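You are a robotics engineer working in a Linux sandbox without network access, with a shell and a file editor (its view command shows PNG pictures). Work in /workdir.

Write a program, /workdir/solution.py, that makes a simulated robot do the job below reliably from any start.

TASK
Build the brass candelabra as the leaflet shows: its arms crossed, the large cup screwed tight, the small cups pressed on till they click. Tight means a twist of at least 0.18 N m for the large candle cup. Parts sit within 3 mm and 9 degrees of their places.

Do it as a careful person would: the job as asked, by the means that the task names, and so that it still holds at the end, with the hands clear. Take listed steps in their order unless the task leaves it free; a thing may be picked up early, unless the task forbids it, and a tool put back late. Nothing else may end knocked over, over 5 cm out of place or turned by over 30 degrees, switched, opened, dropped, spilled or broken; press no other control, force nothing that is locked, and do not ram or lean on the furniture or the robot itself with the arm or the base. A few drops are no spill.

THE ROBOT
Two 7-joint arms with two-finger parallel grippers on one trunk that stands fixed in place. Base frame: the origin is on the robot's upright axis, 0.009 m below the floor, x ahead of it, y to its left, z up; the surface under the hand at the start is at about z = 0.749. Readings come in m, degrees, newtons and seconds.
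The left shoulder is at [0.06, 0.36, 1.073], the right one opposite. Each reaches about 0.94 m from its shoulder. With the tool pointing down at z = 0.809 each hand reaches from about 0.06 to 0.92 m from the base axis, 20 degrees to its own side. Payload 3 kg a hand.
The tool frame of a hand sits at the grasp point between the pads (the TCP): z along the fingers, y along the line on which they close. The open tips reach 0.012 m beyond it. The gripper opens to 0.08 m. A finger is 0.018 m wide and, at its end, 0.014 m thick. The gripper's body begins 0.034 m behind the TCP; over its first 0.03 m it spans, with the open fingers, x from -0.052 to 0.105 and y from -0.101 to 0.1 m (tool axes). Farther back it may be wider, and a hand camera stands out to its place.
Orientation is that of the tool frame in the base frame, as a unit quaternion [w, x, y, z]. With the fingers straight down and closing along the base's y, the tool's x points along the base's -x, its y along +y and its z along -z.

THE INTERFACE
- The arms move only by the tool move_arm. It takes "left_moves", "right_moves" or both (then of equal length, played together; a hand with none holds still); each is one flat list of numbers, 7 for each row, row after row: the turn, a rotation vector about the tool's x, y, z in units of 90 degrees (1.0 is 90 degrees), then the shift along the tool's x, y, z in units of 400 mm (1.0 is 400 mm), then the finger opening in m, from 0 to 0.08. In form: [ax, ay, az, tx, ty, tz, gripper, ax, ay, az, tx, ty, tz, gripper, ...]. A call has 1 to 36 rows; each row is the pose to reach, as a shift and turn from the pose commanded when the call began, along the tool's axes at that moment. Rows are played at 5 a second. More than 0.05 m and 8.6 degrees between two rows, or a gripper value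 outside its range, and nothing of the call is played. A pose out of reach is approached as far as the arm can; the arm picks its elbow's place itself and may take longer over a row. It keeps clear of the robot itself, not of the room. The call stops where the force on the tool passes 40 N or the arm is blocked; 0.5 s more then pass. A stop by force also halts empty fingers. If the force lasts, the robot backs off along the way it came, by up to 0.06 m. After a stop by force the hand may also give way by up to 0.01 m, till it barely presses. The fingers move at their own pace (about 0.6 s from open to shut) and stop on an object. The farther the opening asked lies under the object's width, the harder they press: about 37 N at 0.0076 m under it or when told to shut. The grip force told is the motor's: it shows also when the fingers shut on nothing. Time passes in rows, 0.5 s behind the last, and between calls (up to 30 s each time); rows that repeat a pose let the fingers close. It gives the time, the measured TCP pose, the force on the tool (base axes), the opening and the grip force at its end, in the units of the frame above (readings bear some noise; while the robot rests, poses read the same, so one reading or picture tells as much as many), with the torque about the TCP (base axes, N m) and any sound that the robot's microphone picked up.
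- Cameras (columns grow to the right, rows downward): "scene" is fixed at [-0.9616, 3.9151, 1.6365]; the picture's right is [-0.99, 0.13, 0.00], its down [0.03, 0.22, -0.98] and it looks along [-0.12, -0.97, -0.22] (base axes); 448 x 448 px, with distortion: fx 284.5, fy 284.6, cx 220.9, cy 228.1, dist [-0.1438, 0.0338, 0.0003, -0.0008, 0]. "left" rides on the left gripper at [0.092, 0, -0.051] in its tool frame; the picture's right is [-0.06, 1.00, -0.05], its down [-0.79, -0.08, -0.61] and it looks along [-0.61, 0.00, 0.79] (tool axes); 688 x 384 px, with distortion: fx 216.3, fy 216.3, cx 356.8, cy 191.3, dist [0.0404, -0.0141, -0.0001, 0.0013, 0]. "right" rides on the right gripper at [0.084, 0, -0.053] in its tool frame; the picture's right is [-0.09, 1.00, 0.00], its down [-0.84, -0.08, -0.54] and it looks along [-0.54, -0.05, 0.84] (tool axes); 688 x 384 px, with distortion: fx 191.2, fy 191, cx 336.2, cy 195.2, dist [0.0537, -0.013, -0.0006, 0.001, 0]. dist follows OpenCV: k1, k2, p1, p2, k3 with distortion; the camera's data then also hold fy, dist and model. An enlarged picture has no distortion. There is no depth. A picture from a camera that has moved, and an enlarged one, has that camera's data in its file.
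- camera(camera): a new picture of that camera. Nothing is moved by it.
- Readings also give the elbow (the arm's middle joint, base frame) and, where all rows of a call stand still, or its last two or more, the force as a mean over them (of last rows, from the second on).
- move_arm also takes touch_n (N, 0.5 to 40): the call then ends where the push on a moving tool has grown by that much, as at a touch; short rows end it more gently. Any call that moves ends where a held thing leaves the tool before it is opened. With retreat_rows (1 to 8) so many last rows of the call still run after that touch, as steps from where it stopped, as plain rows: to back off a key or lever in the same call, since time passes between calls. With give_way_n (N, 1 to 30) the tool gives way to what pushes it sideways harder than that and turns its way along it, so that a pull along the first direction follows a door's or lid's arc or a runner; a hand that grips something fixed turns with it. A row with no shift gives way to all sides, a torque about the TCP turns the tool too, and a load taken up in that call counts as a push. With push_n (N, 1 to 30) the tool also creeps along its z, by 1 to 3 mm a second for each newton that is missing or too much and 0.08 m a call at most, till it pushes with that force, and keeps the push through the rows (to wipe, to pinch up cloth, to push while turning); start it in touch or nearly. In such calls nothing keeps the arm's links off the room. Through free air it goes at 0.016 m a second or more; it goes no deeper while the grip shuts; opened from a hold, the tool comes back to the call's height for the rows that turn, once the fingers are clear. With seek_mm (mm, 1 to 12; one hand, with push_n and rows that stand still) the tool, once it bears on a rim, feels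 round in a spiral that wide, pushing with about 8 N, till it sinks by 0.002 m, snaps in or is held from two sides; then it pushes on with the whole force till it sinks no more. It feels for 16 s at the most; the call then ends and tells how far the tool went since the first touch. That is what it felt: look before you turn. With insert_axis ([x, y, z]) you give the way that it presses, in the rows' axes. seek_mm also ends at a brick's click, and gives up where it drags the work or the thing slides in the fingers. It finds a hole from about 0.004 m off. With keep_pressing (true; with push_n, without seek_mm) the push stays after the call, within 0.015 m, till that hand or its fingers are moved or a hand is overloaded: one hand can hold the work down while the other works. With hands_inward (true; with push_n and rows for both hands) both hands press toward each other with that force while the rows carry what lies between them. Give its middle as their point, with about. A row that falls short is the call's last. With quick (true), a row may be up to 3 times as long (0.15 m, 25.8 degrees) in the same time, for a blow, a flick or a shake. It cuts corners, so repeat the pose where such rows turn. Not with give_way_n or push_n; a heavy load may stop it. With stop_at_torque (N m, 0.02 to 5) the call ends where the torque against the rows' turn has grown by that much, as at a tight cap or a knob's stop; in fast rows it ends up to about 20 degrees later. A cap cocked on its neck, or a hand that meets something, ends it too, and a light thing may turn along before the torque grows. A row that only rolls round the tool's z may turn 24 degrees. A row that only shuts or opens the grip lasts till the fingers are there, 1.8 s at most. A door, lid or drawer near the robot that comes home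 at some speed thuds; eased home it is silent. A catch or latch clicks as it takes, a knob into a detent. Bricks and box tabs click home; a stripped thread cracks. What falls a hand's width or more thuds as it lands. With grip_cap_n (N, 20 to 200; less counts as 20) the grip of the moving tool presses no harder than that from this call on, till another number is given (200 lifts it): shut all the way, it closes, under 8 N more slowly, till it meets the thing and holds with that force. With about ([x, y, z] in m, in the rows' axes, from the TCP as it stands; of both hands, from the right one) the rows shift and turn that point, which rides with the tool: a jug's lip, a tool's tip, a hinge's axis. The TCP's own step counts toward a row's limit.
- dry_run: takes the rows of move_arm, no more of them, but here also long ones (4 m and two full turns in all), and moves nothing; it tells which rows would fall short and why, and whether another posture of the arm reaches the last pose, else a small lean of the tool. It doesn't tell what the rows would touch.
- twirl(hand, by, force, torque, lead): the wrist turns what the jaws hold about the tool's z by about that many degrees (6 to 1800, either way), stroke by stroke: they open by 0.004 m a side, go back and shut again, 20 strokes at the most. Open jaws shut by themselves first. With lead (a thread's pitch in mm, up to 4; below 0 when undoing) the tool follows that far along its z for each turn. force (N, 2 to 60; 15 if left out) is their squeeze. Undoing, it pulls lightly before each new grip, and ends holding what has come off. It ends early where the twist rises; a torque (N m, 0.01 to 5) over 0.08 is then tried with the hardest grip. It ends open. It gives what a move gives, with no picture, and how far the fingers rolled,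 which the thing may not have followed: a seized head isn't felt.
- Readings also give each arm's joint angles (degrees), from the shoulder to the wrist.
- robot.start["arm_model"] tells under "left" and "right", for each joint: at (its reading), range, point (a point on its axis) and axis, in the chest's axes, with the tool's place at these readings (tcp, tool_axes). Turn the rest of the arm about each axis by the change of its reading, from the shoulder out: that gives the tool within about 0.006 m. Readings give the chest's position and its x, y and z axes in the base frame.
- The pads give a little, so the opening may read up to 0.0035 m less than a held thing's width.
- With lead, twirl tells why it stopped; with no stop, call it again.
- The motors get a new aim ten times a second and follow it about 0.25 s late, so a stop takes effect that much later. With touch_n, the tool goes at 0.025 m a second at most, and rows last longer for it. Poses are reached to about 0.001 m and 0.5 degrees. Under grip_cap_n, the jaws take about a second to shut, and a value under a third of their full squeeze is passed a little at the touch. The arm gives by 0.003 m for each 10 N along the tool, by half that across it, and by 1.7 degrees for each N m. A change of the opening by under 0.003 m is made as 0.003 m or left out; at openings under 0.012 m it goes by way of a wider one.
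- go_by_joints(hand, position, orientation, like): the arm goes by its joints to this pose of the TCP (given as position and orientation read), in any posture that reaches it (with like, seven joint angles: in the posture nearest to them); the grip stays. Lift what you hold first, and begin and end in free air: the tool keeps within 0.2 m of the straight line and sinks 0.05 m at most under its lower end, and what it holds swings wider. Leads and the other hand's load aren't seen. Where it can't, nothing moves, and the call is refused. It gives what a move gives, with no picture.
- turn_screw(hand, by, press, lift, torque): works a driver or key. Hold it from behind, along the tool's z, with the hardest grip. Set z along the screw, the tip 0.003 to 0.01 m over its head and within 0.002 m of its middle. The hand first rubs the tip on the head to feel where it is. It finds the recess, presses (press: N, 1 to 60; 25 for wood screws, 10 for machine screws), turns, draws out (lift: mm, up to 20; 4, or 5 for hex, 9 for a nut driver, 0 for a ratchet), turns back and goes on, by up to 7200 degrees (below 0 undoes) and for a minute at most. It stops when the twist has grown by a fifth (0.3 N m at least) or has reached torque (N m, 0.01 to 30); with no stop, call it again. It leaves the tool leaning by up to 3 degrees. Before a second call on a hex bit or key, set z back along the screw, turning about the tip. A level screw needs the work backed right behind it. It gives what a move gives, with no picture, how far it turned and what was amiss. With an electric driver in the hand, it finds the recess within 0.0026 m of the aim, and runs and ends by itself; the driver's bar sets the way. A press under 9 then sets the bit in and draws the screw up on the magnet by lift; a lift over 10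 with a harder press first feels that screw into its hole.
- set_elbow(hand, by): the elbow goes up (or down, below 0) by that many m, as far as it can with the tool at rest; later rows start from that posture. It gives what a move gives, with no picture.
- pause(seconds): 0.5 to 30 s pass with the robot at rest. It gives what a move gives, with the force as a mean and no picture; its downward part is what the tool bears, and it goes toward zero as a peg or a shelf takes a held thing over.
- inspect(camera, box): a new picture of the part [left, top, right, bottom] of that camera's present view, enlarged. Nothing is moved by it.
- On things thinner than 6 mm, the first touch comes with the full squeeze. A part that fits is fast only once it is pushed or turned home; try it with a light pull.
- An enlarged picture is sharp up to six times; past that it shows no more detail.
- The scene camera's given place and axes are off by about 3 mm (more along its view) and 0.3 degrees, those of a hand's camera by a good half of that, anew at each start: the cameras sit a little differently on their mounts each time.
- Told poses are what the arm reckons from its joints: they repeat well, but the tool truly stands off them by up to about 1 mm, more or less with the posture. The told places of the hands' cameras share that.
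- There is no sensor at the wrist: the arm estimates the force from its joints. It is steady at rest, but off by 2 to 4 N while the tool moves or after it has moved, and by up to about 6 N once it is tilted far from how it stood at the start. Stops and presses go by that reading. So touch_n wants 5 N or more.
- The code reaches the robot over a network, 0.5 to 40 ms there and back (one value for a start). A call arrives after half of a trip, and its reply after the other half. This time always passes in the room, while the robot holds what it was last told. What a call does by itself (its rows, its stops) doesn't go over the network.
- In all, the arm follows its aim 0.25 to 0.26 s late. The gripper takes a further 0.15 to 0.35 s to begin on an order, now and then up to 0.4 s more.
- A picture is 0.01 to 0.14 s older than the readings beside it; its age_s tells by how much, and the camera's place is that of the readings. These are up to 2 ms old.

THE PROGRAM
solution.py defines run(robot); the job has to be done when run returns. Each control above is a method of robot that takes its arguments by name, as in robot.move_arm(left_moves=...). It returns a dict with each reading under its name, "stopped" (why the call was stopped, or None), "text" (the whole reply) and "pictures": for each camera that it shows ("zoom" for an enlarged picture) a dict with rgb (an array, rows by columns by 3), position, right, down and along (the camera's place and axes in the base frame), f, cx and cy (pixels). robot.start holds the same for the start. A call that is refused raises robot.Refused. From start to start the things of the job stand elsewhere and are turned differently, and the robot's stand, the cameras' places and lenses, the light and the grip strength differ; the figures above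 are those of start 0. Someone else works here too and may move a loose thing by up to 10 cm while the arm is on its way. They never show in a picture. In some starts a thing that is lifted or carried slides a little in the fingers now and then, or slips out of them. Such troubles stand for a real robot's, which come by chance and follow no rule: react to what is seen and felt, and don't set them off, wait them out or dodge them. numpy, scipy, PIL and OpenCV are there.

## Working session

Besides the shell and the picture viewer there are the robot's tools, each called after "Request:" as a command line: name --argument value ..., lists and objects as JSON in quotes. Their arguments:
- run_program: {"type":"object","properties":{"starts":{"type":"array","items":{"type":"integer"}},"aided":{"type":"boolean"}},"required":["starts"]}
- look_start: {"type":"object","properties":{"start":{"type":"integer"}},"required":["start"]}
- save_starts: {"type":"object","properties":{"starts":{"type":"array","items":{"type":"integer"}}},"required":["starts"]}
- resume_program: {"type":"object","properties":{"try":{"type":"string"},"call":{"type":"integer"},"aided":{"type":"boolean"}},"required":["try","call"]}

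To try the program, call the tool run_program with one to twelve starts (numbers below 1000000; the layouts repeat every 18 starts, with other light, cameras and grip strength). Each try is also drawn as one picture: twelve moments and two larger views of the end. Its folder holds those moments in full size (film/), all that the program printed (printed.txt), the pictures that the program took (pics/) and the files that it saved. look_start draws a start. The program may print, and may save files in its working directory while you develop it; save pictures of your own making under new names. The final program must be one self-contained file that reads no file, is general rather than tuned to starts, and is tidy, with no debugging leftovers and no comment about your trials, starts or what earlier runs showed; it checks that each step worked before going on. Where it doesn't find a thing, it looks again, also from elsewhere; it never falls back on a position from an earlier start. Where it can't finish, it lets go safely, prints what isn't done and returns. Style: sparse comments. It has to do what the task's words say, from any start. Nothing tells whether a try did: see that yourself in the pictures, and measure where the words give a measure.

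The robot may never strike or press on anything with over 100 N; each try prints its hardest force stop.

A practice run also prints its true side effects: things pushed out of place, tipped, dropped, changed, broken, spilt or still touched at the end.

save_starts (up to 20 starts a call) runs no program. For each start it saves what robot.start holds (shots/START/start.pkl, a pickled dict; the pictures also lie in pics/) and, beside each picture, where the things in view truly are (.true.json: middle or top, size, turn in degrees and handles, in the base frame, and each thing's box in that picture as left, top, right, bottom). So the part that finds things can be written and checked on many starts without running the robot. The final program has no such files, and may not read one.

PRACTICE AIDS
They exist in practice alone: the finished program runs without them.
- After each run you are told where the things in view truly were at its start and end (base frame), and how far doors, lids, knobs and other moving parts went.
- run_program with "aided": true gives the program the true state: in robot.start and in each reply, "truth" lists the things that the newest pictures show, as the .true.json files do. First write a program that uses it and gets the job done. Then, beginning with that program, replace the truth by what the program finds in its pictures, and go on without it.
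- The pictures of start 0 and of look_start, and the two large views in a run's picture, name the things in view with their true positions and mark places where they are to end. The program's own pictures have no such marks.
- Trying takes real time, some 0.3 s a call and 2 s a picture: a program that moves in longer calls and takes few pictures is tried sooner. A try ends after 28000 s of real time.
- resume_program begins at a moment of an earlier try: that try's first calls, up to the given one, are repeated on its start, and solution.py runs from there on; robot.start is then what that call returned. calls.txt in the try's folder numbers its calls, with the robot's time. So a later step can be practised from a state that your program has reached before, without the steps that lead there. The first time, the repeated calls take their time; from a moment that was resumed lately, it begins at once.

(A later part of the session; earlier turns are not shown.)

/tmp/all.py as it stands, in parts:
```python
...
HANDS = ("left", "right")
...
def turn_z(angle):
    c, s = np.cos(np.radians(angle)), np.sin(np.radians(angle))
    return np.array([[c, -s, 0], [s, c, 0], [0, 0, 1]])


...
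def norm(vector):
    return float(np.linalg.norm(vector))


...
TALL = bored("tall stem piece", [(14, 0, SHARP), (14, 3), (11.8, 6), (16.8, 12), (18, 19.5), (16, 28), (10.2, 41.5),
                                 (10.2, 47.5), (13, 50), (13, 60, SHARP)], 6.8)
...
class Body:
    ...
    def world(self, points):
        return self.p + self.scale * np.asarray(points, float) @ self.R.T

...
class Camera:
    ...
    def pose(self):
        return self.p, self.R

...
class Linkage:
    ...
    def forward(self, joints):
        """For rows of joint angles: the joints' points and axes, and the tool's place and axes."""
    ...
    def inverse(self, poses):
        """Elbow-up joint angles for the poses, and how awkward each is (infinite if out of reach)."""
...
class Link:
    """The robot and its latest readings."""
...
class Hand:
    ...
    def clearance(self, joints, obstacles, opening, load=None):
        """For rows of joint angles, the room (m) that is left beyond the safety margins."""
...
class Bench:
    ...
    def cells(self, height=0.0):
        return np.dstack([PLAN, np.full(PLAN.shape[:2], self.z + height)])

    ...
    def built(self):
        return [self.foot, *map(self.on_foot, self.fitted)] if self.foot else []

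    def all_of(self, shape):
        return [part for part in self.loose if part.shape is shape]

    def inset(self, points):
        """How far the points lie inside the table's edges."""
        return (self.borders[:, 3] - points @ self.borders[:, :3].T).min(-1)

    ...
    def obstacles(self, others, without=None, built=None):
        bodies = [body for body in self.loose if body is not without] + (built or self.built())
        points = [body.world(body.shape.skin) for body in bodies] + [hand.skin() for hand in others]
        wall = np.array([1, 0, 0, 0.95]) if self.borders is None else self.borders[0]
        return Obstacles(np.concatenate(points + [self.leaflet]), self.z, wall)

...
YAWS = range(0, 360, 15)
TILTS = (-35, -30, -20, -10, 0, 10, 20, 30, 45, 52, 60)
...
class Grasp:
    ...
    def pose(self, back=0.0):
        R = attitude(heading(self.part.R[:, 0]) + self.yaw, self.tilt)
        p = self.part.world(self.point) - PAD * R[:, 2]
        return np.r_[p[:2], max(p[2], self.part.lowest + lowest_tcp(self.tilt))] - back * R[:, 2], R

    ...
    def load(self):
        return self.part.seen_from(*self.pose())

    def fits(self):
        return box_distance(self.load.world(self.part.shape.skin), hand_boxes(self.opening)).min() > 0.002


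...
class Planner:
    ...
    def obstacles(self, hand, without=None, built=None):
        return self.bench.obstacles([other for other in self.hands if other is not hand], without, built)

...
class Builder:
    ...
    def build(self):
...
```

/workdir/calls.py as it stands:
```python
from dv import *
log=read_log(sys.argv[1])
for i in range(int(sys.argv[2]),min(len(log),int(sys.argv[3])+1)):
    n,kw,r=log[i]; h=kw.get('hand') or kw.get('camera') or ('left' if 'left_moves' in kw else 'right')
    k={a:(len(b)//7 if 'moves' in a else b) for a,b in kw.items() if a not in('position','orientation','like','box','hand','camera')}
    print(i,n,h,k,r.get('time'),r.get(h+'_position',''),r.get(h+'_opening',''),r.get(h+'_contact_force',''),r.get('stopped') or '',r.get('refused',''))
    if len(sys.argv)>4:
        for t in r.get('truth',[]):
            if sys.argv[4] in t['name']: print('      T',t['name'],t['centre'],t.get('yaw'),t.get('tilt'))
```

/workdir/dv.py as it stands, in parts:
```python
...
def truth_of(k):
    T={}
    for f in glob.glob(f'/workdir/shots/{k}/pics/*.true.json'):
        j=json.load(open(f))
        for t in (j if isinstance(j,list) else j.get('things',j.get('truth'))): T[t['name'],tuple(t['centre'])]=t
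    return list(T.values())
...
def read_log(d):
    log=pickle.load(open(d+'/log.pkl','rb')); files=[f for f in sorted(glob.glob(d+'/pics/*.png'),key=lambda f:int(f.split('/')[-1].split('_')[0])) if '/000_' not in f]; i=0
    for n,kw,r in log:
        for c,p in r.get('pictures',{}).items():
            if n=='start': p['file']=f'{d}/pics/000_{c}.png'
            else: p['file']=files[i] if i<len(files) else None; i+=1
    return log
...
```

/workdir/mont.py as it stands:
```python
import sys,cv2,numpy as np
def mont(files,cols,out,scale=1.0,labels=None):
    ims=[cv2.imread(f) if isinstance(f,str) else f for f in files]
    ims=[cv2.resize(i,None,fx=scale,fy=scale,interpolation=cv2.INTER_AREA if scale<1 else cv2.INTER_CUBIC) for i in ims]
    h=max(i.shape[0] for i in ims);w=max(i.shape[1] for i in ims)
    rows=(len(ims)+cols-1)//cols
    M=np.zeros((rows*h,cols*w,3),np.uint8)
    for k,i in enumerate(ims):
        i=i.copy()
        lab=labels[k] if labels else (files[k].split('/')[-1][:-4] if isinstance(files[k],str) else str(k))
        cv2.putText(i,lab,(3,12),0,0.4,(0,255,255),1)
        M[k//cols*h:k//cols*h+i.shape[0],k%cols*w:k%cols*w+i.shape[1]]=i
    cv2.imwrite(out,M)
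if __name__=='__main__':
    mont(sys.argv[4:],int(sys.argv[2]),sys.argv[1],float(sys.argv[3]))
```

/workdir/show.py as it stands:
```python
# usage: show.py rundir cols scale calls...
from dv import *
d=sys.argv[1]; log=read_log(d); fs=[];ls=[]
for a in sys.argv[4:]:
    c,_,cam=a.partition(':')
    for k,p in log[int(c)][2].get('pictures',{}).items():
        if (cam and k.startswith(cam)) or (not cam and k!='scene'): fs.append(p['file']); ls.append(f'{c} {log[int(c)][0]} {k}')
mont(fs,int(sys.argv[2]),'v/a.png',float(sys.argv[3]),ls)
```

```bash
cd /workdir && grep -v ' see \|calib\|yaws\| fit \| load ' runs/013_start12/dbg.txt | cut -c1-150 | awk '$1<330'; python calls.py runs/013_start12 255 267;  python calls.py runs/013_start12 282 285
```

```text
13 18 disc [0.4724 0.0979 0.7462] 0.0009802 0.7383
28 33 foot right [0.4719 0.0988 0.7359] 49.14 1.035 [-1.51 0.07 -0.40 -0.06 -0.19 0.14]
44 56 foot left [0.4715 0.0983 0.7380] 50.17 1.022 [2.22 -1.72 1.57 -0.02 -0.09 0.02]
57 64 MOUNT tall stem piece 0.01665
57 64 pick tall stem piece left [0.5458 0.2292 0.7678] 0 yaw 345 tilt 45
68 82    grip 0.0262 0.02674 [-0.79 -0.24 0.15]
74 87    sight [-0.61 -0.40 0.12] 0.6782
79 98    thread 0 height 47.98 top 174 goal 48 [-0.13 0.02] [1.00 -1.00 -1.80]
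82 101    seen [0.92 -0.03 -0.17] [0.02 -0.04 -0.00] 0.787
82 101 MOUNT stem ball 0.5223
82 101 pick stem ball left [0.3410 0.3163 0.7493] 0 yaw 270 tilt 45
95 115    grip 0.0362 0.03702 [0.34 -0.27 -0.13]
102 123    sight [0.14 -1.06 -1.60] 0.6566
107 132    thread 0 height 30.32 top 114 goal 30 [0.64 0.32] [-0.50 -3.90 0.40]
110 135    seen [-0.10 0.79 -0.00] [0.01 -0.66 -0.00] 0.8055
110 135 MOUNT long arm 0.264
110 135 pick long arm left [0.4081 0.4844 0.7555] 0 yaw 0 tilt 0
123 149    grip 0.0253 0.02468 [0.24 -0.54 -0.05]
130 155    sight [-0.37 -1.04 -0.74] 0.6176
135 162    thread 0 height 52.27 top 90 goal 52 [0.51 -0.91] [6.70 0.80 -3.10]
138 166    seen [0.64 -0.18 -1.33] [0.17 -0.07 -0.00] 0.7315
138 166 MOUNT stem spool 0.00022
138 166 pick stem spool left [0.4388 -0.2336 0.7514] 0 yaw 255 tilt 0
149 176    grip 0.0246 0.02674 [-0.36 0.40 -0.34]
155 181    sight [-0.09 -0.49 0.02] 0.6095
160 188    thread 0 height 24.43 top 72 goal 24 [-0.18 -0.33] [1.20 -0.20 -0.50]
163 191    seen [-0.18 -0.50 -1.05] [0.06 -0.01 -0.00] 0.8103
163 191 MOUNT short arm 0.8194
163 191 pick short arm left [0.3887 -0.0583 0.7555] 0 yaw 180 tilt 0
175 203    grip 0.0253 0.02468 [0.43 0.39 0.56]
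183 212    sight [-0.31 -1.15 -0.57] 0.6768
188 219    thread 0 height 5.883 top 44 goal 6 [-0.55 -0.14] [-0.90 -3.00 -3.20]
191 222    seen [-0.38 0.58 -1.03] [0.51 0.46 0.05] 0.787
191 222 MOUNT drip pan 0.004027
191 222 pick drip pan left [0.4919 0.3085 0.7442] 0 yaw 315 tilt 0
198 229 TROUBLE the drip pan is not as it seemed
204 237 MOUNT drip pan 0.003986
204 237 pick drip pan left [0.4920 0.3086 0.7442] 0 yaw 315 tilt 0
214 248    grip 0.0496 0.05348 [0.35 0.06 0.08]
224 259    sight [-0.25 -0.97 -0.61] 0.7366
229 264    thread 0 height 0.974 top 26 goal 1 [-0.48 0.06] [2.30 0.40 -1.60]
232 267    seen [-0.37 0.21 -1.16] [0.11 -0.02 0.00] 0.8473
232 267 MOUNT large cup inf
232 267 shift 7.345 [0.4914 -0.3500 0.7565]
232 267 pick large cup right [0.3371 0.0155 0.7524] 90 yaw 90 tilt 0
242 284    grip 0.0294 0.03085 [0.09 0.31 -0.11]
250 294    set 10 3.811 True [0.1000 0.5000 1.1000]
252 297 MOUNT large cup inf
252 297 shift 0.9357 [0.5218 -0.3518 0.7683]
252 297 pick large cup right [0.4997 -0.3500 0.7520] 80 yaw 90 tilt -20
263 311    grip 0.0291 0.03085 [0.30 -0.11 0.15]
266 314 TROUBLE the right arm stopped: stopped (right hand): the force on the tool passed its limit at 74 N (the readings are from after the stop); th
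270 321    set 52 0.8927 True [2.10 -1.10 -0.80]
272 324 MOUNT large cup 0.006925
272 324 pick large cup right [0.5417 -0.3724 0.7575] 0 yaw 180 tilt 0
277 328 TROUBLE the large cup is not as it seemed
281 333 MOUNT large cup inf
281 333 shift 1.548 [0.4090 -0.2476 0.7711]
281 333 pick large cup left [0.5331 -0.3747 0.7524] 84 yaw 90 tilt -35
284 345 TROUBLE the left arm stopped: stopped (left hand): the force on the tool passed its limit at 88 N (the readings are from after the stop); the 
284 345 MOUNT large cup inf
284 345 shift 1.548 [0.4090 -0.2476 0.7711]
284 345 pick large cup left [0.5331 -0.3747 0.7524] 84 yaw 90 tilt -35
295 360    grip 0.0294 0.03085 [-0.26 -0.52 -0.18]
303 371    set 45 1.517 True [1.4000 -1.0000 1.2000]
305 374 MOUNT large cup 0.007111
305 374 pick large cup left [0.4020 -0.2497 0.7575] 0 yaw 330 tilt 0
316 386    grip 0.0294 0.03085 [0.11 0.19 -0.33]
322 391    sight [3.73 1.29 -0.89] 0.1476
322 391 TROUBLE the rod is not where it was
327 399    set 0 0.7084 True [-0.1000 1.1000 1.0000]
329 402 MOUNT large cup 0.007155
329 402 pick large cup left [0.5000 0.3304 0.7575] 0 yaw 330 tilt 0
255 camera right {} None     
256 inspect right {} None     
257 move_arm right {'right_moves': 4} 305.1 [0.4798, -0.3534, 0.7902] 0.0445 [0.0, 0.2, 0.9]  
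258 inspect right {} None     
259 move_arm right {'right_moves': 7, 'touch_n': 8} 307.2 [0.4884, -0.3532, 0.7597] 0.0445 [-1.7, 0.9, 0.5]  
260 move_arm right {'right_moves': 1} 307.9 [0.4896, -0.3531, 0.7597] 0.0445 [-1.5, 0.5, 0.2]  
261 move_arm right {'right_moves': 1} 308.6 [0.488, -0.353, 0.7598] 0.0445 [-0.7, 0.8, 0.7]  
262 move_arm right {'right_moves': 1} 309.4 [0.4892, -0.3531, 0.76] 0.0445 [-0.6, 0.5, -0.2]  
263 move_arm right {'right_moves': 2} 310.9 [0.4891, -0.353, 0.7599] 0.0291 [0.3, 0.8, 0.0]  
264 inspect right {} None     
265 move_arm right {'right_moves': 4} 312.3 [0.4885, -0.3527, 0.7895] 0.0291 [-0.5, 1.7, -1.7]  
266 go_by_joints right {} 314.3 [0.5244, -0.3912, 0.7518] 0.0288 [-1.6, -0.2, 1.9] stopped (right hand): the force on the tool passed its limit at 74 N (the readings are from after the stop); the commanded pose is now the measured one 
267 go_by_joints right {} 316.6 [0.5415, -0.3724, 0.8087] 0.0288 [1.2, -2.0, -4.0]  
282 move_arm left {'left_moves': 2} 338.9 [0.3299, 0.62, 1.1802] 0.0445 [2.8, 0.8, -0.5]  
283 go_by_joints right {} 341.7 [0.3293, -0.6201, 1.1802] 0.08 [1.1, -1.4, -0.7]  
284 go_by_joints left {} 344.6 [0.5772, -0.012, 0.88] 0.0445 [2.3, 3.7, 7.0] stopped (left hand): the force on the tool passed its limit at 88 N (the readings are from after the stop); the commanded pose is now the measured one 
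285 move_arm left {'left_moves': 2} 349.9 [0.5773, -0.0116, 0.8802] 0.0445 [2.8, 4.6, 6.0]  
```

```bash
cd /workdir && cat > t12.py <<'E'
from dv import *
log=read_log('runs/013_start12')
class R_: start=log[0][2]
R_.start=pickle.load(open('shots/12/start.pkl','rb'))
link=Link(R_); H={h:Hand(h,link) for h in HANDS}
for c,h in((266,'right'),(284,'left')):
    a=np.array([l[2][h+'_joint angles'] for l in log[:c] if h+'_joint angles' in l[2]][-1]); b=np.array(log[c][1]['like']); s=np.array(log[c][2][h+'_joint angles'])
    print(a,b,s,(s-a)/(b-a),sep='\n'); print(log[c][1]['position']); print(log[c][2]['text'])
    way=np.linspace(a,b,11); print(H[h].linkage.forward(way)[2])
for c in (282,283,284,285):
    print([(t['name'],t['centre']) for t in log[c][2]['truth'] if 'tall' in t['name'] or 'foot' in t['name']])
# how far the reached joints differ from like
for i,(n,kw,r) in enumerate(log):
    if n=='go_by_joints' and 'refused' not in r:
        d=np.array(r[kw['hand']+'_joint angles'])-kw['like']
        if abs(d).max()>3: print(i,kw['hand'],d.round(0))
E
python t12.py
```

```text
[  0.1  21.2   0.3 158.5  -1.3 -19.6  -0.3]
[-11.3315  40.8079   0.     105.5156  28.6967  89.0596  17.9112]
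[ -0.7  27.6  -2.6 136.7   8.1  22.7   8.3]
[0.07   0.3264 9.6667 0.4114 0.3134 0.3893 0.4722]
[0.5218371173070877, -0.3518371173070867, 0.8083041830876792]
time: 314.3
left_position: [0.33, 0.62, 1.1802]
left_orientation: [0.001, -0.175, 0.985, 0.001]
left_contact_force: [1.6, -0.8, -0.4]
left_wrist_torque: [0.07, 0.27, 0.09]
left_opening: 0.0614
left_gripper_force: 0.0
left_joint angles: [-42.9, -33.7, -0.8, 135.0, -0.5, 78.5, -23.3]
left_elbow: [-0.0191, 0.2879, 1.3821]
right_position: [0.5244, -0.3912, 0.7518]
right_orientation: [-0.06, 0.166, 0.984, 0.01]
right_contact_force: [-1.6, -0.2, 1.9]
right_wrist_torque: [-0.03, -0.12, 0.09]
right_opening: 0.0288
right_gripper_force: 44.3
right_joint angles: [-0.7, 27.6, -2.6, 136.7, 8.1, 22.7, 8.3]
right_elbow: [0.2791, -0.366, 1.3148]
chest position: [0.0001, 0.0, 1.0729]
chest axes: [[1.0, 0.0, 0.0], [0.0, 1.0, -0.0001], [0.0, 0.0001, 1.0]]
stops so far: 1, the hardest at 74 N
stopped (right hand): the force on the tool passed its limit at 74 N (the readings are from after the stop); the commanded pose is now the measured one
[[ 0.489  -0.3532  0.7894]
 [ 0.4972 -0.369   0.7696]
 [ 0.5019 -0.3812  0.7539]
 [ 0.5043 -0.3891  0.7426]
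 [ 0.5052 -0.3925  0.7361]
 [ 0.5057 -0.3915  0.7345]
 [ 0.5065 -0.3868  0.7382]
 [ 0.5084 -0.3792  0.7474]
 [ 0.5115 -0.3699  0.7622]
 [ 0.5161 -0.3603  0.7826]
 [ 0.5218 -0.3519  0.8083]]
[-42.8 -33.7  -0.8 135.1  -0.5  78.5 -23.3]
[ 58.1486  55.5187   0.      77.4589 -43.1945  19.2019  60.8148]
[ 29.9  34.4   8.6  96.8 -13.1  60.6  -5.1]
[ 0.7202  0.7633 11.75    0.6645  0.2951  0.3019  0.2164]
[0.4819315441448848, -0.3387798090291492, 0.8374624404895372]
time: 344.6
left_position: [0.5772, -0.012, 0.88]
left_orientation: [-0.079, 0.422, 0.9, 0.075]
left_contact_force: [2.3, 3.7, 7.0]
left_wrist_torque: [-0.19, 0.61, -0.29]
left_opening: 0.0445
left_gripper_force: 0.2
left_joint angles: [29.9, 34.4, 8.6, 96.8, -13.1, 60.6, -5.1]
left_elbow: [0.2672, 0.227, 1.2882]
right_position: [0.3295, -0.6198, 1.1806]
right_orientation: [-0.001, 0.174, 0.985, 0.002]
right_contact_force: [0.1, 1.2, 0.0]
right_wrist_torque: [-0.11, -0.01, 0.12]
right_opening: 0.08
right_gripper_force: 0.1
right_joint angles: [-42.9, -33.3, -0.8, 134.7, -0.4, 79.0, -23.5]
right_elbow: [-0.018, -0.29, 1.3819]
chest position: [-0.0001, 0.0003, 1.0729]
chest axes: [[1.0, -0.0003, 0.0], [0.0003, 1.0, -0.0005], [0.0, 0.0005, 1.0]]
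stops so far: 2, the hardest at 88 N
stopped (left hand): the force on the tool passed its limit at 88 N (the readings are from after the stop); the commanded pose is now the measured one
[[ 0.3301  0.6192  1.1797]
 [ 0.4138  0.6105  1.1759]
 [ 0.5028  0.5767  1.1656]
 [ 0.5892  0.5153  1.1484]
 [ 0.6639  0.4262  1.1239]
 [ 0.718   0.3125  1.0922]
 [ 0.7433  0.1802  1.0533]
 [ 0.7339  0.0379  1.0077]
 [ 0.6864 -0.1037  0.9559]
 [ 0.6011 -0.233   0.8988]
 [ 0.482  -0.3388  0.8375]]
[('tall stem piece', [0.473, 0.099, 0.802])]
[('tall stem piece', [0.473, 0.099, 0.802])]
[('tall stem piece', [0.507, 0.082, 0.816]), ('candelabra foot', [0.506, 0.07, 0.856])]
[('tall stem piece', [0.507, 0.082, 0.816]), ('candelabra foot', [0.506, 0.071, 0.856])]
23 right [-4.  0.  4. -0. -1.  0.  1.]
26 right [-4.  0.  4. -0. -1. -0.  1.]
36 left [-4.  0.  4. -0.  0.  0. -0.]
127 left [-21.  -0.  21.   0.   1.  -0.  -1.]
152 left [ 4.  0. -4. -0. -0.  0. -0.]
206 left [ 3.  0. -3. -0.  0.  0. -0.]
207 left [ 3.  0. -3.  0.  2. -0. -1.]
218 left [-12.  -0.  11.   0.   0.  -0.   0.]
219 left [-11.   0.  11.   0.  -0.  -0.   0.]
235 right [-8.  0.  8. -0. -0. -0.  0.]
266 right [ 11. -13.  -3.  31. -21. -66. -10.]
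284 left [-28. -21.   9.  19.  30.  41. -66.]
319 left [ 3.  0. -3. -0. -0.  0.  0.]
344 left [-4. -0.  4.  0. -0.  0. -0.]
369 left [-5. -0.  5.  0. -0. -0.  0.]
393 left [-5. -0.  4.  0.  0.  0. -0.]
```

```bash
cd /workdir && grep -v ' see \|calib\|yaws\| fit \| load \|grip\|thread' runs/013_start0/dbg.txt | cut -c1-150 | head -42; grep -v ' see \|calib\|yaws\| fit \| load \|grip' runs/013_start6/dbg.txt | cut -c1-150; awk '$1>190 && $1<212' runs/013_start12/dbg.txt; python show.py runs/013_start12 2 0.7 196 198
```

```text
13 18 disc [0.6590 -0.0115 0.7539] 0.001019 0.7727
28 33 foot right [0.6600 -0.0111 0.7484] 3.755 1.053 [-0.57 -0.19 -0.05 0.09 -0.10 -0.03]
44 57 foot left [0.6599 -0.0108 0.7519] 2.153 1.037 [-0.39 -0.33 2.60 -0.22 0.10 0.23]
59 71 MOUNT tall stem piece 0.5867
59 71 pick tall stem piece left [0.7942 0.1486 0.7815] 0 yaw 165 tilt 45
78 100    sight [-0.05 0.15 -1.12] 0.5842
86 113    seen [0.20 -0.55 0.44] [-0.11 0.26 -0.00] 0.7388
86 113 MOUNT stem ball 0.4383
86 113 pick stem ball right [0.4940 -0.1636 0.7627] 0 yaw 330 tilt 45
107 138    sight [0.39 -0.34 0.51] 0.5854
115 150    seen [-0.01 -0.33 -0.60] [-0.44 -0.40 -0.00] 0.7007
115 150 shift 1.812 [0.5209 -0.5102 0.7835]
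115 150 pick large cup right [0.6286 -0.1190 0.7658] 90 yaw 90 tilt -20
123 160 TROUBLE the large cup is not as it seemed
124 162 shift 9.689 [0.5942 0.2133 0.7680]
124 162 pick small cup left [0.8053 0.0922 0.7640] 90 yaw 90 tilt 0
140 188    set 10 -1.264 True [-2.60 -0.90 0.50]
142 191 MOUNT long arm 0.02439
142 191 pick long arm right [0.7340 -0.4139 0.7690] 0 yaw 180 tilt 0
158 210    sight [0.23 -0.72 0.05] 0.5675
166 220    seen [0.01 -0.20 -0.15] [-0.22 0.51 -0.13] 0.6676
166 220 MOUNT stem spool 0.0002063
166 220 pick stem spool right [0.5476 -0.2890 0.7648] 0 yaw 60 tilt 0
185 239    sight [0.16 -0.79 0.05] 0.6024
195 251    seen [-0.24 0.88 0.11] [0.03 0.12 -0.00] 0.7304
195 251 MOUNT short arm 0.5026
195 251 pick short arm left [0.7457 0.3411 0.7690] 0 yaw 180 tilt 0
214 274    sight [-0.14 0.04 -1.16] 0.7254
222 284    seen [0.47 0.49 -0.37] [-0.28 0.05 0.06] 0.735
222 284 MOUNT drip pan 0.8885
222 284 pick drip pan right [0.5494 0.0566 0.7574] 0 yaw 0 tilt -10
237 302 TROUBLE there is no clear way for the arm
237 302 TROUBLE there is no clear way for the arm
237 302 TROUBLE there is no clear way for the arm
237 302 TROUBLE there is no clear way for the arm
237 302 TROUBLE there is no clear way for the arm
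237 302 TROUBLE there is no clear way for the arm
237 302 TROUBLE there is no clear way for the arm
237 302 TROUBLE there is no clear way for the arm
237 302 TROUBLE there is no clear way for the arm
Traceback (most recent call last):
  File "solution.py", line 1657, in run
13 19 disc [0.6341 0.0680 0.7347] 0.0009321 0.7036
28 34 foot right [0.6347 0.0670 0.7315] 82.55 0.9578 [-1.24 -0.69 0.97 -0.17 -0.08 0.02]
44 57 foot left [0.6352 0.0681 0.7327] 82.01 0.9535 [1.10 -1.66 0.88 -0.10 -0.03 0.07]
60 71 MOUNT tall stem piece inf
60 71 shift 0.926 [0.5597 0.3500 0.7508]
60 71 pick drip pan left [0.8506 0.1419 0.7388] 0 yaw 120 tilt 30
76 100    set 20 -1.594 False [0.00 0.10 3.50]
78 104 MOUNT tall stem piece inf
78 104 shift 4.155 [0.5206 -0.4104 0.7636]
78 104 pick large cup right [0.7175 0.2097 0.7464] 89 yaw 270 tilt 45
99 137    set -35 -1.233 False [-1.20 1.60 2.60]
101 140 MOUNT tall stem piece inf
101 140 shift 0.3464 [0.6800 -0.4900 0.7485]
101 140 pick stem ball right [0.6585 -0.1617 0.7435] 0 yaw 0 tilt 0
120 167    set 0 -1.258 False [-1.50 1.70 0.20]
122 170 MOUNT tall stem piece inf
122 170 shift 1.248 [0.6395 -0.3100 0.7475]
122 170 pick long arm right [0.6780 -0.2764 0.7493] 0 yaw 0 tilt -10
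137 190    set -10 -0.5446 False [-1.60 0.80 -2.20]
139 193 MOUNT tall stem piece inf
139 193 shift 0.2613 [0.6400 0.4700 0.7561]
139 193 pick small cup left [0.5918 0.2168 0.7464] 0 yaw 270 tilt 0
154 214    set 0 -1.673 False [-0.40 0.40 3.10]
156 217 MOUNT tall stem piece inf
156 217 shift 0.3429 [0.5200 0.5100 0.7561]
156 217 pick small cup left [0.5563 0.1692 0.7464] 0 yaw 300 tilt 0
172 237    set 0 -1.475 False [-0.2000 -0.7000 1.2000]
174 240 MOUNT tall stem piece inf
174 240 shift 0.1081 [0.6200 -0.1700 0.7561]
174 240 pick small cup right [0.5361 -0.1326 0.7464] 0 yaw 135 tilt 0
189 262    set 0 -1.357 True [-0.20 0.50 0.20]
191 265 MOUNT tall stem piece inf
191 265 shift 0.0007835 [0.6200 -0.1700 0.7561]
191 265 pick small cup right [0.6195 -0.1695 0.7464] 0 yaw 135 tilt 0
205 281    set 0 -1.02 True [-1.40 1.50 -0.10]
207 284 MOUNT tall stem piece inf
207 284 shift 0.001082 [0.6200 -0.1700 0.7561]
207 284 pick small cup right [0.6196 -0.1691 0.7464] 0 yaw 135 tilt 0
224 302    set 0 -0.9535 True [-0.40 1.00 -0.90]
cpu 41
191 222    seen [-0.38 0.58 -1.03] [0.51 0.46 0.05] 0.787
191 222 MOUNT drip pan 0.004027
191 222 pick drip pan left [0.4919 0.3085 0.7442] 0 yaw 315 tilt 0
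196 228    fit [1.28 -1.54 0.00] 0.8639 0.8639
198 229    fit [0.14 -0.19 -0.43] 0.5322 0.2351
198 229 TROUBLE the drip pan is not as it seemed
204 237   see [0.4902 0.3060 0.7520] [('drip pan', 0, 0.72), ('drip pan', 180, 0.35)]
204 237 MOUNT drip pan 0.003986
204 237 pick drip pan left [0.4920 0.3086 0.7442] 0 yaw 315 tilt 0
209 243    fit [1.22 -1.94 0.00] 0.8414 0.8415
211 244    fit [0.2520 0.2133 1.1009] 0.565 0.8517
```

```bash
cd /workdir && python show.py runs/013_start12 2 0.6 196 198 && cp v/a.png v/b.png && python show.py runs/013_start6 2 0.6 0:l 0:r && python -c "
import cv2,numpy as np
cv2.imwrite('v/a.png',np.vstack([cv2.imread('v/b.png'),cv2.imread('v/a.png')]))"
```

```text
(no output)
```

View /workdir/v/a.png

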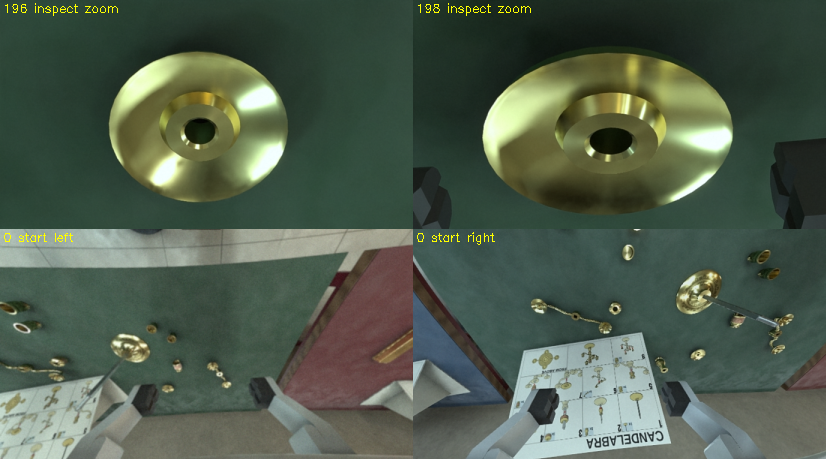

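```bash
cd /workdir && cat >> dv.py <<'E'
class Stop(BaseException): pass
class Replay:
    class Refused(Exception): pass
    def __init__(s,d,upto=10**9):
        s.log=read_log(d); s.i=0; s.upto=upto; s.start=s.fill(s.log[0][2])
    def fill(s,r):
        for p in r.get('pictures',{}).values(): p['rgb']=cv2.imread(p['file'])[...,::-1].copy()
        return r
    def __getattr__(s,n):
        def f(**kw):
            s.i+=1
            if s.i>s.upto or s.i>=len(s.log): raise Stop
            m,_,r=s.log[s.i]
            if m!=n: print('DIVERGED at',s.i,m,n); raise Stop
            if 'refused' in r: raise s.Refused(r['refused'])
            return s.fill(r) if n in('camera','inspect') else r
        return f
def replay(d,upto,quiet=True):
    global dbg
    old=dbg; r=Replay(d,upto); B=Builder(r)
    dbg=(lambda *a:None) if quiet is True else (lambda *a: old(r.i,*a) if r.i>=quiet else None)
    try: B.build()
    except Stop: pass
    except Trouble as t: print('Trouble',t)
    dbg=old; return B
def plan_view(bench,extra=(),n=1000):
    im=np.zeros((int(1.2*n*.8),int(1.6*n*.8),3),np.uint8)
    def put(P,c):
        for x,y,z in P:
            u,v=int((0.8-y)*n*.8),int((1.2-x)*n*.8)
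            if 0<=u<im.shape[1] and 0<=v<im.shape[0]: cv2.circle(im,(u,v),1,c if c else (int(min(255,(z-bench.z)*900)),120,255),-1)
    put(bench.cells()[bench.mat],(0,60,0)); C=bench.cells().reshape(-1,3); put(C[np.abs(bench.inset(C))<0.003],(255,255,255))
    put(bench.leaflet[np.argsort(bench.leaflet[:,2])],None)
    for b in bench.loose+bench.built(): put(b.world(b.shape.skin),(0,255,255))
    for P in extra: put(P,(255,0,255))
    return im
E
cat > t13.py <<'E'
from dv import *
B=replay('runs/013_start6',60); b=B.bench
cv2.imwrite('v/a.png',plan_view(b)[100:800]); print(b.borders)
part=b.all_of(TALL)[0]
for hand in B.hands:
    ob=B.planner.obstacles(hand,part)
    print(hand.name); print('    ',' '.join('%4d'%y for y in YAWS))
    for t in (-45,*TILTS,70,80):
        gs=[Grasp(hand,part,y,t) for y in YAWS]
        j,s=hand.linkage.inverse([g.pose() for g in gs]); g=hand.clearance(j,ob,gs[0].opening)
        print('%4d'%t,' '.join('%4d'%(x*1000) if np.isfinite(k) else '   .' for x,k in zip(g,s)),gs[0].fits())
print([t for t in truth_of(6) if 'leaf' in t['name']])
E
python t13.py
```

```text
[[ 0.9998 -0.0182  0.      1.1048]
 [ 0.0182  0.9998  0.      0.6312]
 [-0.9998  0.0182  0.     -0.4161]
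 [-0.0182 -0.9998  0.      0.5966]]
left
        0   15   30   45   60   75   90  105  120  135  150  165  180  195  210  225  240  255  270  285  300  315  330  345
 -45  -56    .    .    .    .    .    .    .    .    .    .    .    .    .    .    .    .    .    .    .    .  -21  -38  -55 True
 -35    .    .    .    .    .    .    .    .    .    .    .    .    .    .    .    .    .    .    .    .    .    .    .    . True
 -30    .    .    .    .    .    .    .    .    .    .    .    .    .    .    .    .    .    .    .    .    .    .    .    . True
 -20    .    .    .    .    .    .    .    .    .    .    .    .    .    .    .    .    .    .    .    .    .    .    .    . True
 -10    .    .    .    .    .    .    .    .    .    .    .    .    .    .    .    .    .    .    .    .    .    .    .    . True
   0    .    .    .    .    .    .    .    .    .    .    .    .    .    .    .    .    .    .    .    .    .    .    .    . True
  10    .    .    .    .    .    .    .    .    .    .    .    .    .    .    .    .    .    .    .    .    .    .    .    . True
  20    .    .    .    .    .    .    .    .    .    .    .    .    .    .    .    .    .    .    .    .    .    .    .    . True
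  30    .    .    .    .    .    .    .    .    .    .    .    .    .    .    .    .    .    .    .    .    .    .    .    . True
  45    .    .    .    .    .    .    .    .    .    .    .  -55  -56    .    .    .    .    .    .    .    .    .    .    . True
  52    .    .    .    .    .    .    .    .    .  -19    .  -45  -55    .    .    .    .    .    .    .    .    .    .    . True
  60    .    .    .    .    .    .    .    .    .  -20    .    .  -26    .    .    .    .    .    .    .    .    .    .    . True
  70    .    .    .    .    .    .    .    .    .  -13    .    .  -14    .    .    .    .    .    .    .    .    .    .    . True
  80    .    .    .    .    .    .    .    .    .   -2    .    .  -26    .    .    .    .    .    .    .    .    .    .    . True
right
        0   15   30   45   60   75   90  105  120  135  150  165  180  195  210  225  240  255  270  285  300  315  330  345
 -45    .    .  -28    .    .    .    .    .    .    .    .    .    .    .    .    .    .    .    .    .    .    .    .    . True
 -35    .    .    .    .    .    .    .    .    .    .    .    .    .    .    .    .    .    .    .    .    .    .    .    . True
 -30    .    .    .    .    .    .    .    .    .    .    .    .    .    .    .    .    .    .    .    .    .    .    .    . True
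 -20    .    .    .    .    .    .    .    .    .    .    .    .    .    .    .    .    .    .    .    .    .    .    .    . True
 -10    .    .    .    .    .    .    .    .    .    .    .    .    .    .    .    .    .    .    .    .    .    .    .    . True
   0    .    .    .    .    .    .    .    .    .    .    .    .    .    .    .    .    .    .    .    .    .    .    .    . True
  10    .    .    .    .    .    .    .    .    .    .    .    .    .    .    .    .    .    .    .    .    .    .    .    . True
  20    .    .    .    .    .    .    .    .    .    .    .    .    .    .    .    .    .    .    .    .    .    .    .    . True
  30    .    .    .    .    .    .    .    .    .    .    .    .    .    .    .    .    .    .    .    .    .    .    .    . True
  45    .    .    .    .    .    .    .    .    .    .    .    .    .    .  -28    .    .    .    .    .    .    .    .    . True
  52    .    .    .    .    .    .    .    .    .    .    .    .    .    .    .    .    .    .    .    .    .    .    .    . True
  60    .    .    .    .    .    .    .    .    .    .    .    .    .    .    .    .    .    .    .    .    .    .    .    . True
  70    .    .    .    .    .    .    .    .    .    .    .    .    .    .    .    .    .    .    .    .    .    .    .    . True
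  80    .    .    .    .    .    .    .    .    .    .    .    .    .    .    .    .    .    .    .    .    .    .    .    . True
[{'name': 'candelabra leaflet', 'centre': [0.866, -0.267, 0.86], 'size': [0.408, 0.187, 0.258], 'yaw': -83.0, 'tilt': 0, 'foot_top_z': [0.731, 0.989], 'box': [-61, 243, 215, 421]}]
```

View /workdir/v/a.png

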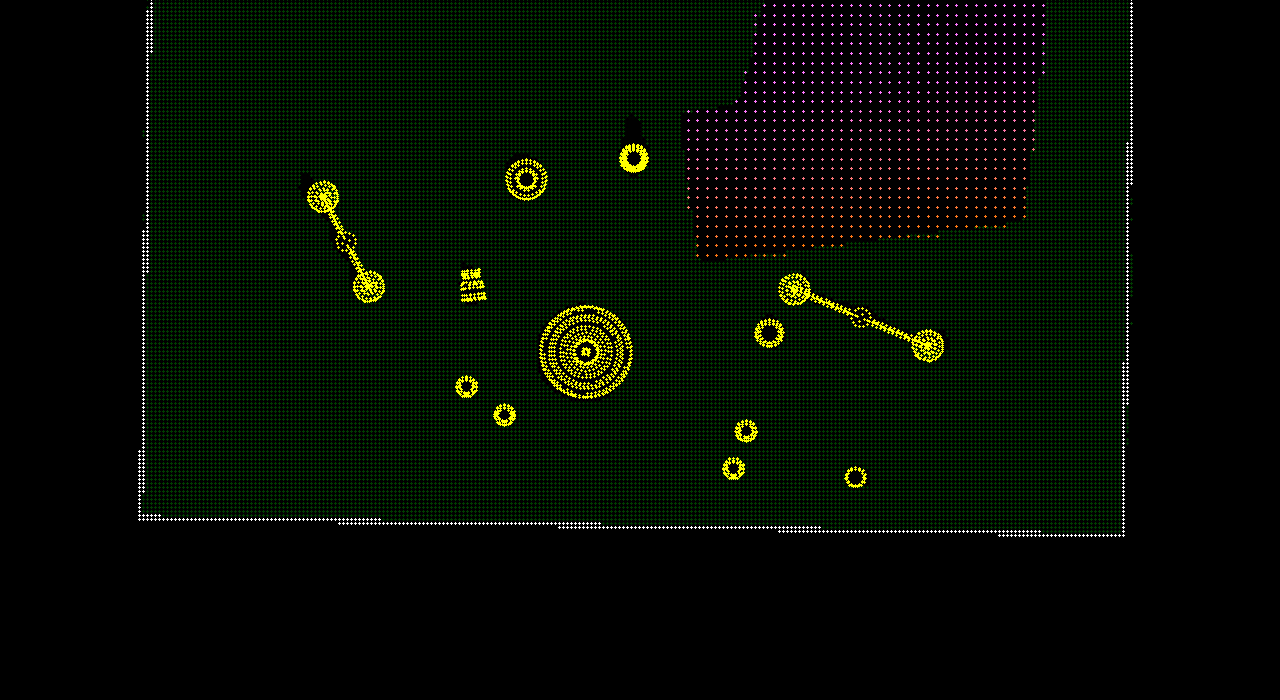

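```bash
cd /workdir && python -c "
import pickle
s=pickle.load(open('shots/6/start.pkl','rb')); 
for k,v in s['arm_model']['left'].items(): print(k,v)"; python - <<'E'
from dv import *
for k in range(18):
    T=truth_of(k); L=[t for t in T if 'leaf' in t['name']]
    out=[]
    for t in T:
        if 'leaf' in t['name']: continue
        c=np.array(t['centre']); d=min(np.hypot(c[0]-.06,c[1]-s*.36) for s in(1,-1))
        dl=9
        if L:
            l=L[0]; q=(c-l['centre'])@turn_z(l['yaw']); dl=norm(np.maximum(np.abs(q[:2])-np.array(l['size'][:2])/2,0))
        if d>0.77 or dl<0.09: out.append((t['name'][:9],c[:2].tolist(),round(d,2),round(dl,3)))
    print(k,L and (L[0]['centre'][:2],L[0]['yaw'],L[0]['size']),out)
E
```

```text
at [2.2, -10.99, 4.35, 142.46, 1.05, 48.56, 5.94]
range [[-164.0, 164.0], [-99.0, 99.0], [-164.0, 164.0], [6.0, 174.0], [-164.0, 164.0], [-33.0, 179.0], [-209.0, 119.0]]
point [[0.06, 0.36, 0.0], [0.06, 0.36, 0.0], [-0.0002, 0.3623, 0.3102], [0.0803, 0.353, 0.3259], [0.4207, 0.3171, 0.1333], [0.4207, 0.3171, 0.1333], [0.5081, 0.3083, 0.0262]]
axis [[0.0, 0.0, -1.0], [0.0384, 0.9993, 0.0], [0.1905, -0.0073, -0.9817], [0.1128, 0.9935, 0.0145], [-0.7453, 0.075, 0.6625], [0.1007, 0.9949, 0.0007], [0.0008, -0.0008, 1.0]]
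slides [False, False, False, False, False, False, False]
tcp [0.5081, 0.3084, -0.0738]
tool_axes [[-1.0, -0.0028, 0.0008], [-0.0028, 1.0, 0.0008], [-0.0008, 0.0008, -1.0]]
0 ([0.953, -0.398], -108.0, [0.407, 0.187, 0.257]) [('small can', [0.807, 0.093], np.float64(0.79), 0.294)]
1 ([0.769, -0.273], -95.0, [0.406, 0.186, 0.256]) []
2 ([0.871, -0.235], -108.0, [0.393, 0.18, 0.248]) [('drip pan', [0.819, 0.178], np.float64(0.78), 0.2)]
3 [] []
4 [] []
5 [] [('drip pan', [0.829, 0.101], np.float64(0.81), 9)]
6 ([0.866, -0.267], -83.0, [0.408, 0.187, 0.258]) [('tall stem', [0.878, 0.005], np.float64(0.89), 0.065), ('drip pan', [0.852, 0.14], np.float64(0.82), 0.202)]
7 ([0.803, 0.013], -88.0, [0.409, 0.187, 0.258]) [('small can', [0.628, 0.023], np.float64(0.66), 0.081)]
8 ([0.821, -0.239], -105.0, [0.395, 0.181, 0.249]) []
9 ([0.852, -0.141], -95.0, [0.431, 0.198, 0.273]) [('small can', [0.888, 0.15], np.float64(0.85), 0.078), ('small can', [0.672, -0.184], np.float64(0.64), 0.077)]
10 ([0.834, -0.157], -90.0, [0.424, 0.195, 0.268]) [('small can', [0.67, -0.247], np.float64(0.62), 0.066)]
11 ([0.882, -0.385], -104.0, [0.416, 0.191, 0.263]) [('small can', [0.749, -0.011], np.float64(0.77), 0.174)]
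12 ([0.745, -0.129], -83.0, [0.418, 0.192, 0.264]) []
13 ([0.838, -0.333], -100.0, [0.448, 0.206, 0.283]) [('tall stem', [0.769, -0.03], np.float64(0.78), 0.065)]
14 ([0.88, -0.127], -108.0, [0.44, 0.202, 0.278]) [('drip pan', [0.846, 0.283], np.float64(0.79), 0.17)]
15 ([0.779, -0.157], -95.0, [0.389, 0.178, 0.246]) [('small can', [0.603, -0.272], np.float64(0.55), 0.076)]
16 ([0.757, -0.183], -92.0, [0.438, 0.201, 0.277]) [('small can', [0.576, -0.035], np.float64(0.61), 0.086)]
17 ([0.771, -0.235], -102.0, [0.443, 0.203, 0.28]) []
```

```bash
cd /workdir && python - <<'E'
from dv import *
log=read_log('runs/013_start3')
for c in (290,291,292):
    r=log[c][2]; print(c,log[c][1] if c>290 else '', r['left_joint angles'],r['left_wrist_torque'],r['left_opening']); print('\n'.join(r['text'].split('\n')[19:])); print([k for k in r if not k.startswith(('left','right'))])
    print([t for t in r['truth'] if 'large' in t['name']])
print(log[319][2]['text'].split('\n')[19:],[k for k in log[319][2] if not k.startswith(('left','right'))])
print(log[268][2]['stopped'])
E
```

```text
290  [16.4, 28.2, 1.0, 92.1, -0.7, 59.5, -41.9] [0.01, -0.16, -0.03] 0.0503
chest axes: [[1.0, 0.0, 0.0001], [0.0, 1.0, 0.0], [-0.0001, 0.0, 1.0]]
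['stopped', 'text', 'time', 'chest position', 'chest axes', 'truth', 'pictures', 'tag']
[{'name': 'large candle cup', 'centre': [0.714, 0.157, 0.97], 'size': [0.03, 0.029, 0.04], 'yaw': -128.0, 'tilt': 0, 'foot_top_z': [0.949, 0.99]}]
291 {'hand': 'left', 'by': 900, 'torque': 0.3, 'lead': 1.25} [8.8, 28.9, 9.9, 92.0, -4.3, 59.3, -40.2] [-0.07, -0.28, 0.02] 0.0456
chest position: [-0.0001, 0.0001, 1.073]
chest axes: [[1.0, 0.0, 0.0], [0.0, 1.0, 0.0], [0.0, 0.0, 1.0]]
fingers rolled: 900.0
strokes: 7
['stopped', 'text', 'time', 'chest position', 'chest axes', 'fingers rolled', 'strokes', 'truth', 'pictures', 'tag']
[{'name': 'large candle cup', 'centre': [0.714, 0.157, 0.967], 'size': [0.03, 0.029, 0.04], 'yaw': 49.0, 'tilt': 0, 'foot_top_z': [0.946, 0.987]}]
292 {'hand': 'left', 'by': 900, 'torque': 0.3, 'lead': 1.25} [3.6, 29.5, 16.1, 92.2, -7.7, 59.1, -69.0] [-0.02, -0.15, -0.01] 0.0449
chest position: [-0.0001, 0.0001, 1.073]
chest axes: [[1.0, 0.0, 0.0], [0.0, 1.0, 0.0], [0.0, 0.0, 1.0]]
fingers rolled: 430.0
strokes: 5
stopped: the twist at the wrist rose to the torque asked for
['stopped', 'text', 'time', 'chest position', 'chest axes', 'fingers rolled', 'strokes', 'truth', 'pictures', 'tag']
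[{'name': 'large candle cup', 'centre': [0.713, 0.157, 0.965], 'size': [0.03, 0.029, 0.04], 'yaw': -44.0, 'tilt': 0, 'foot_top_z': [0.945, 0.985]}]
["left joints allow a turn about the tool's z of: [240.0, -130.0]", 'chest position: [-0.0006, 0.0, 1.073]', 'chest axes: [[1.0, 0.0, 0.0005], [0.0, 1.0, 0.0001], [-0.0005, -0.0001, 1.0]]', 'heard: snap'] ['stopped', 'text', 'time', 'chest position', 'chest axes', 'heard', 'truth', 'pictures', 'tag']
stopped in row 5 (left hand): the force on the tool changed by as much as was asked; the commanded pose now lies on the row's line, as far along as the tool got
```

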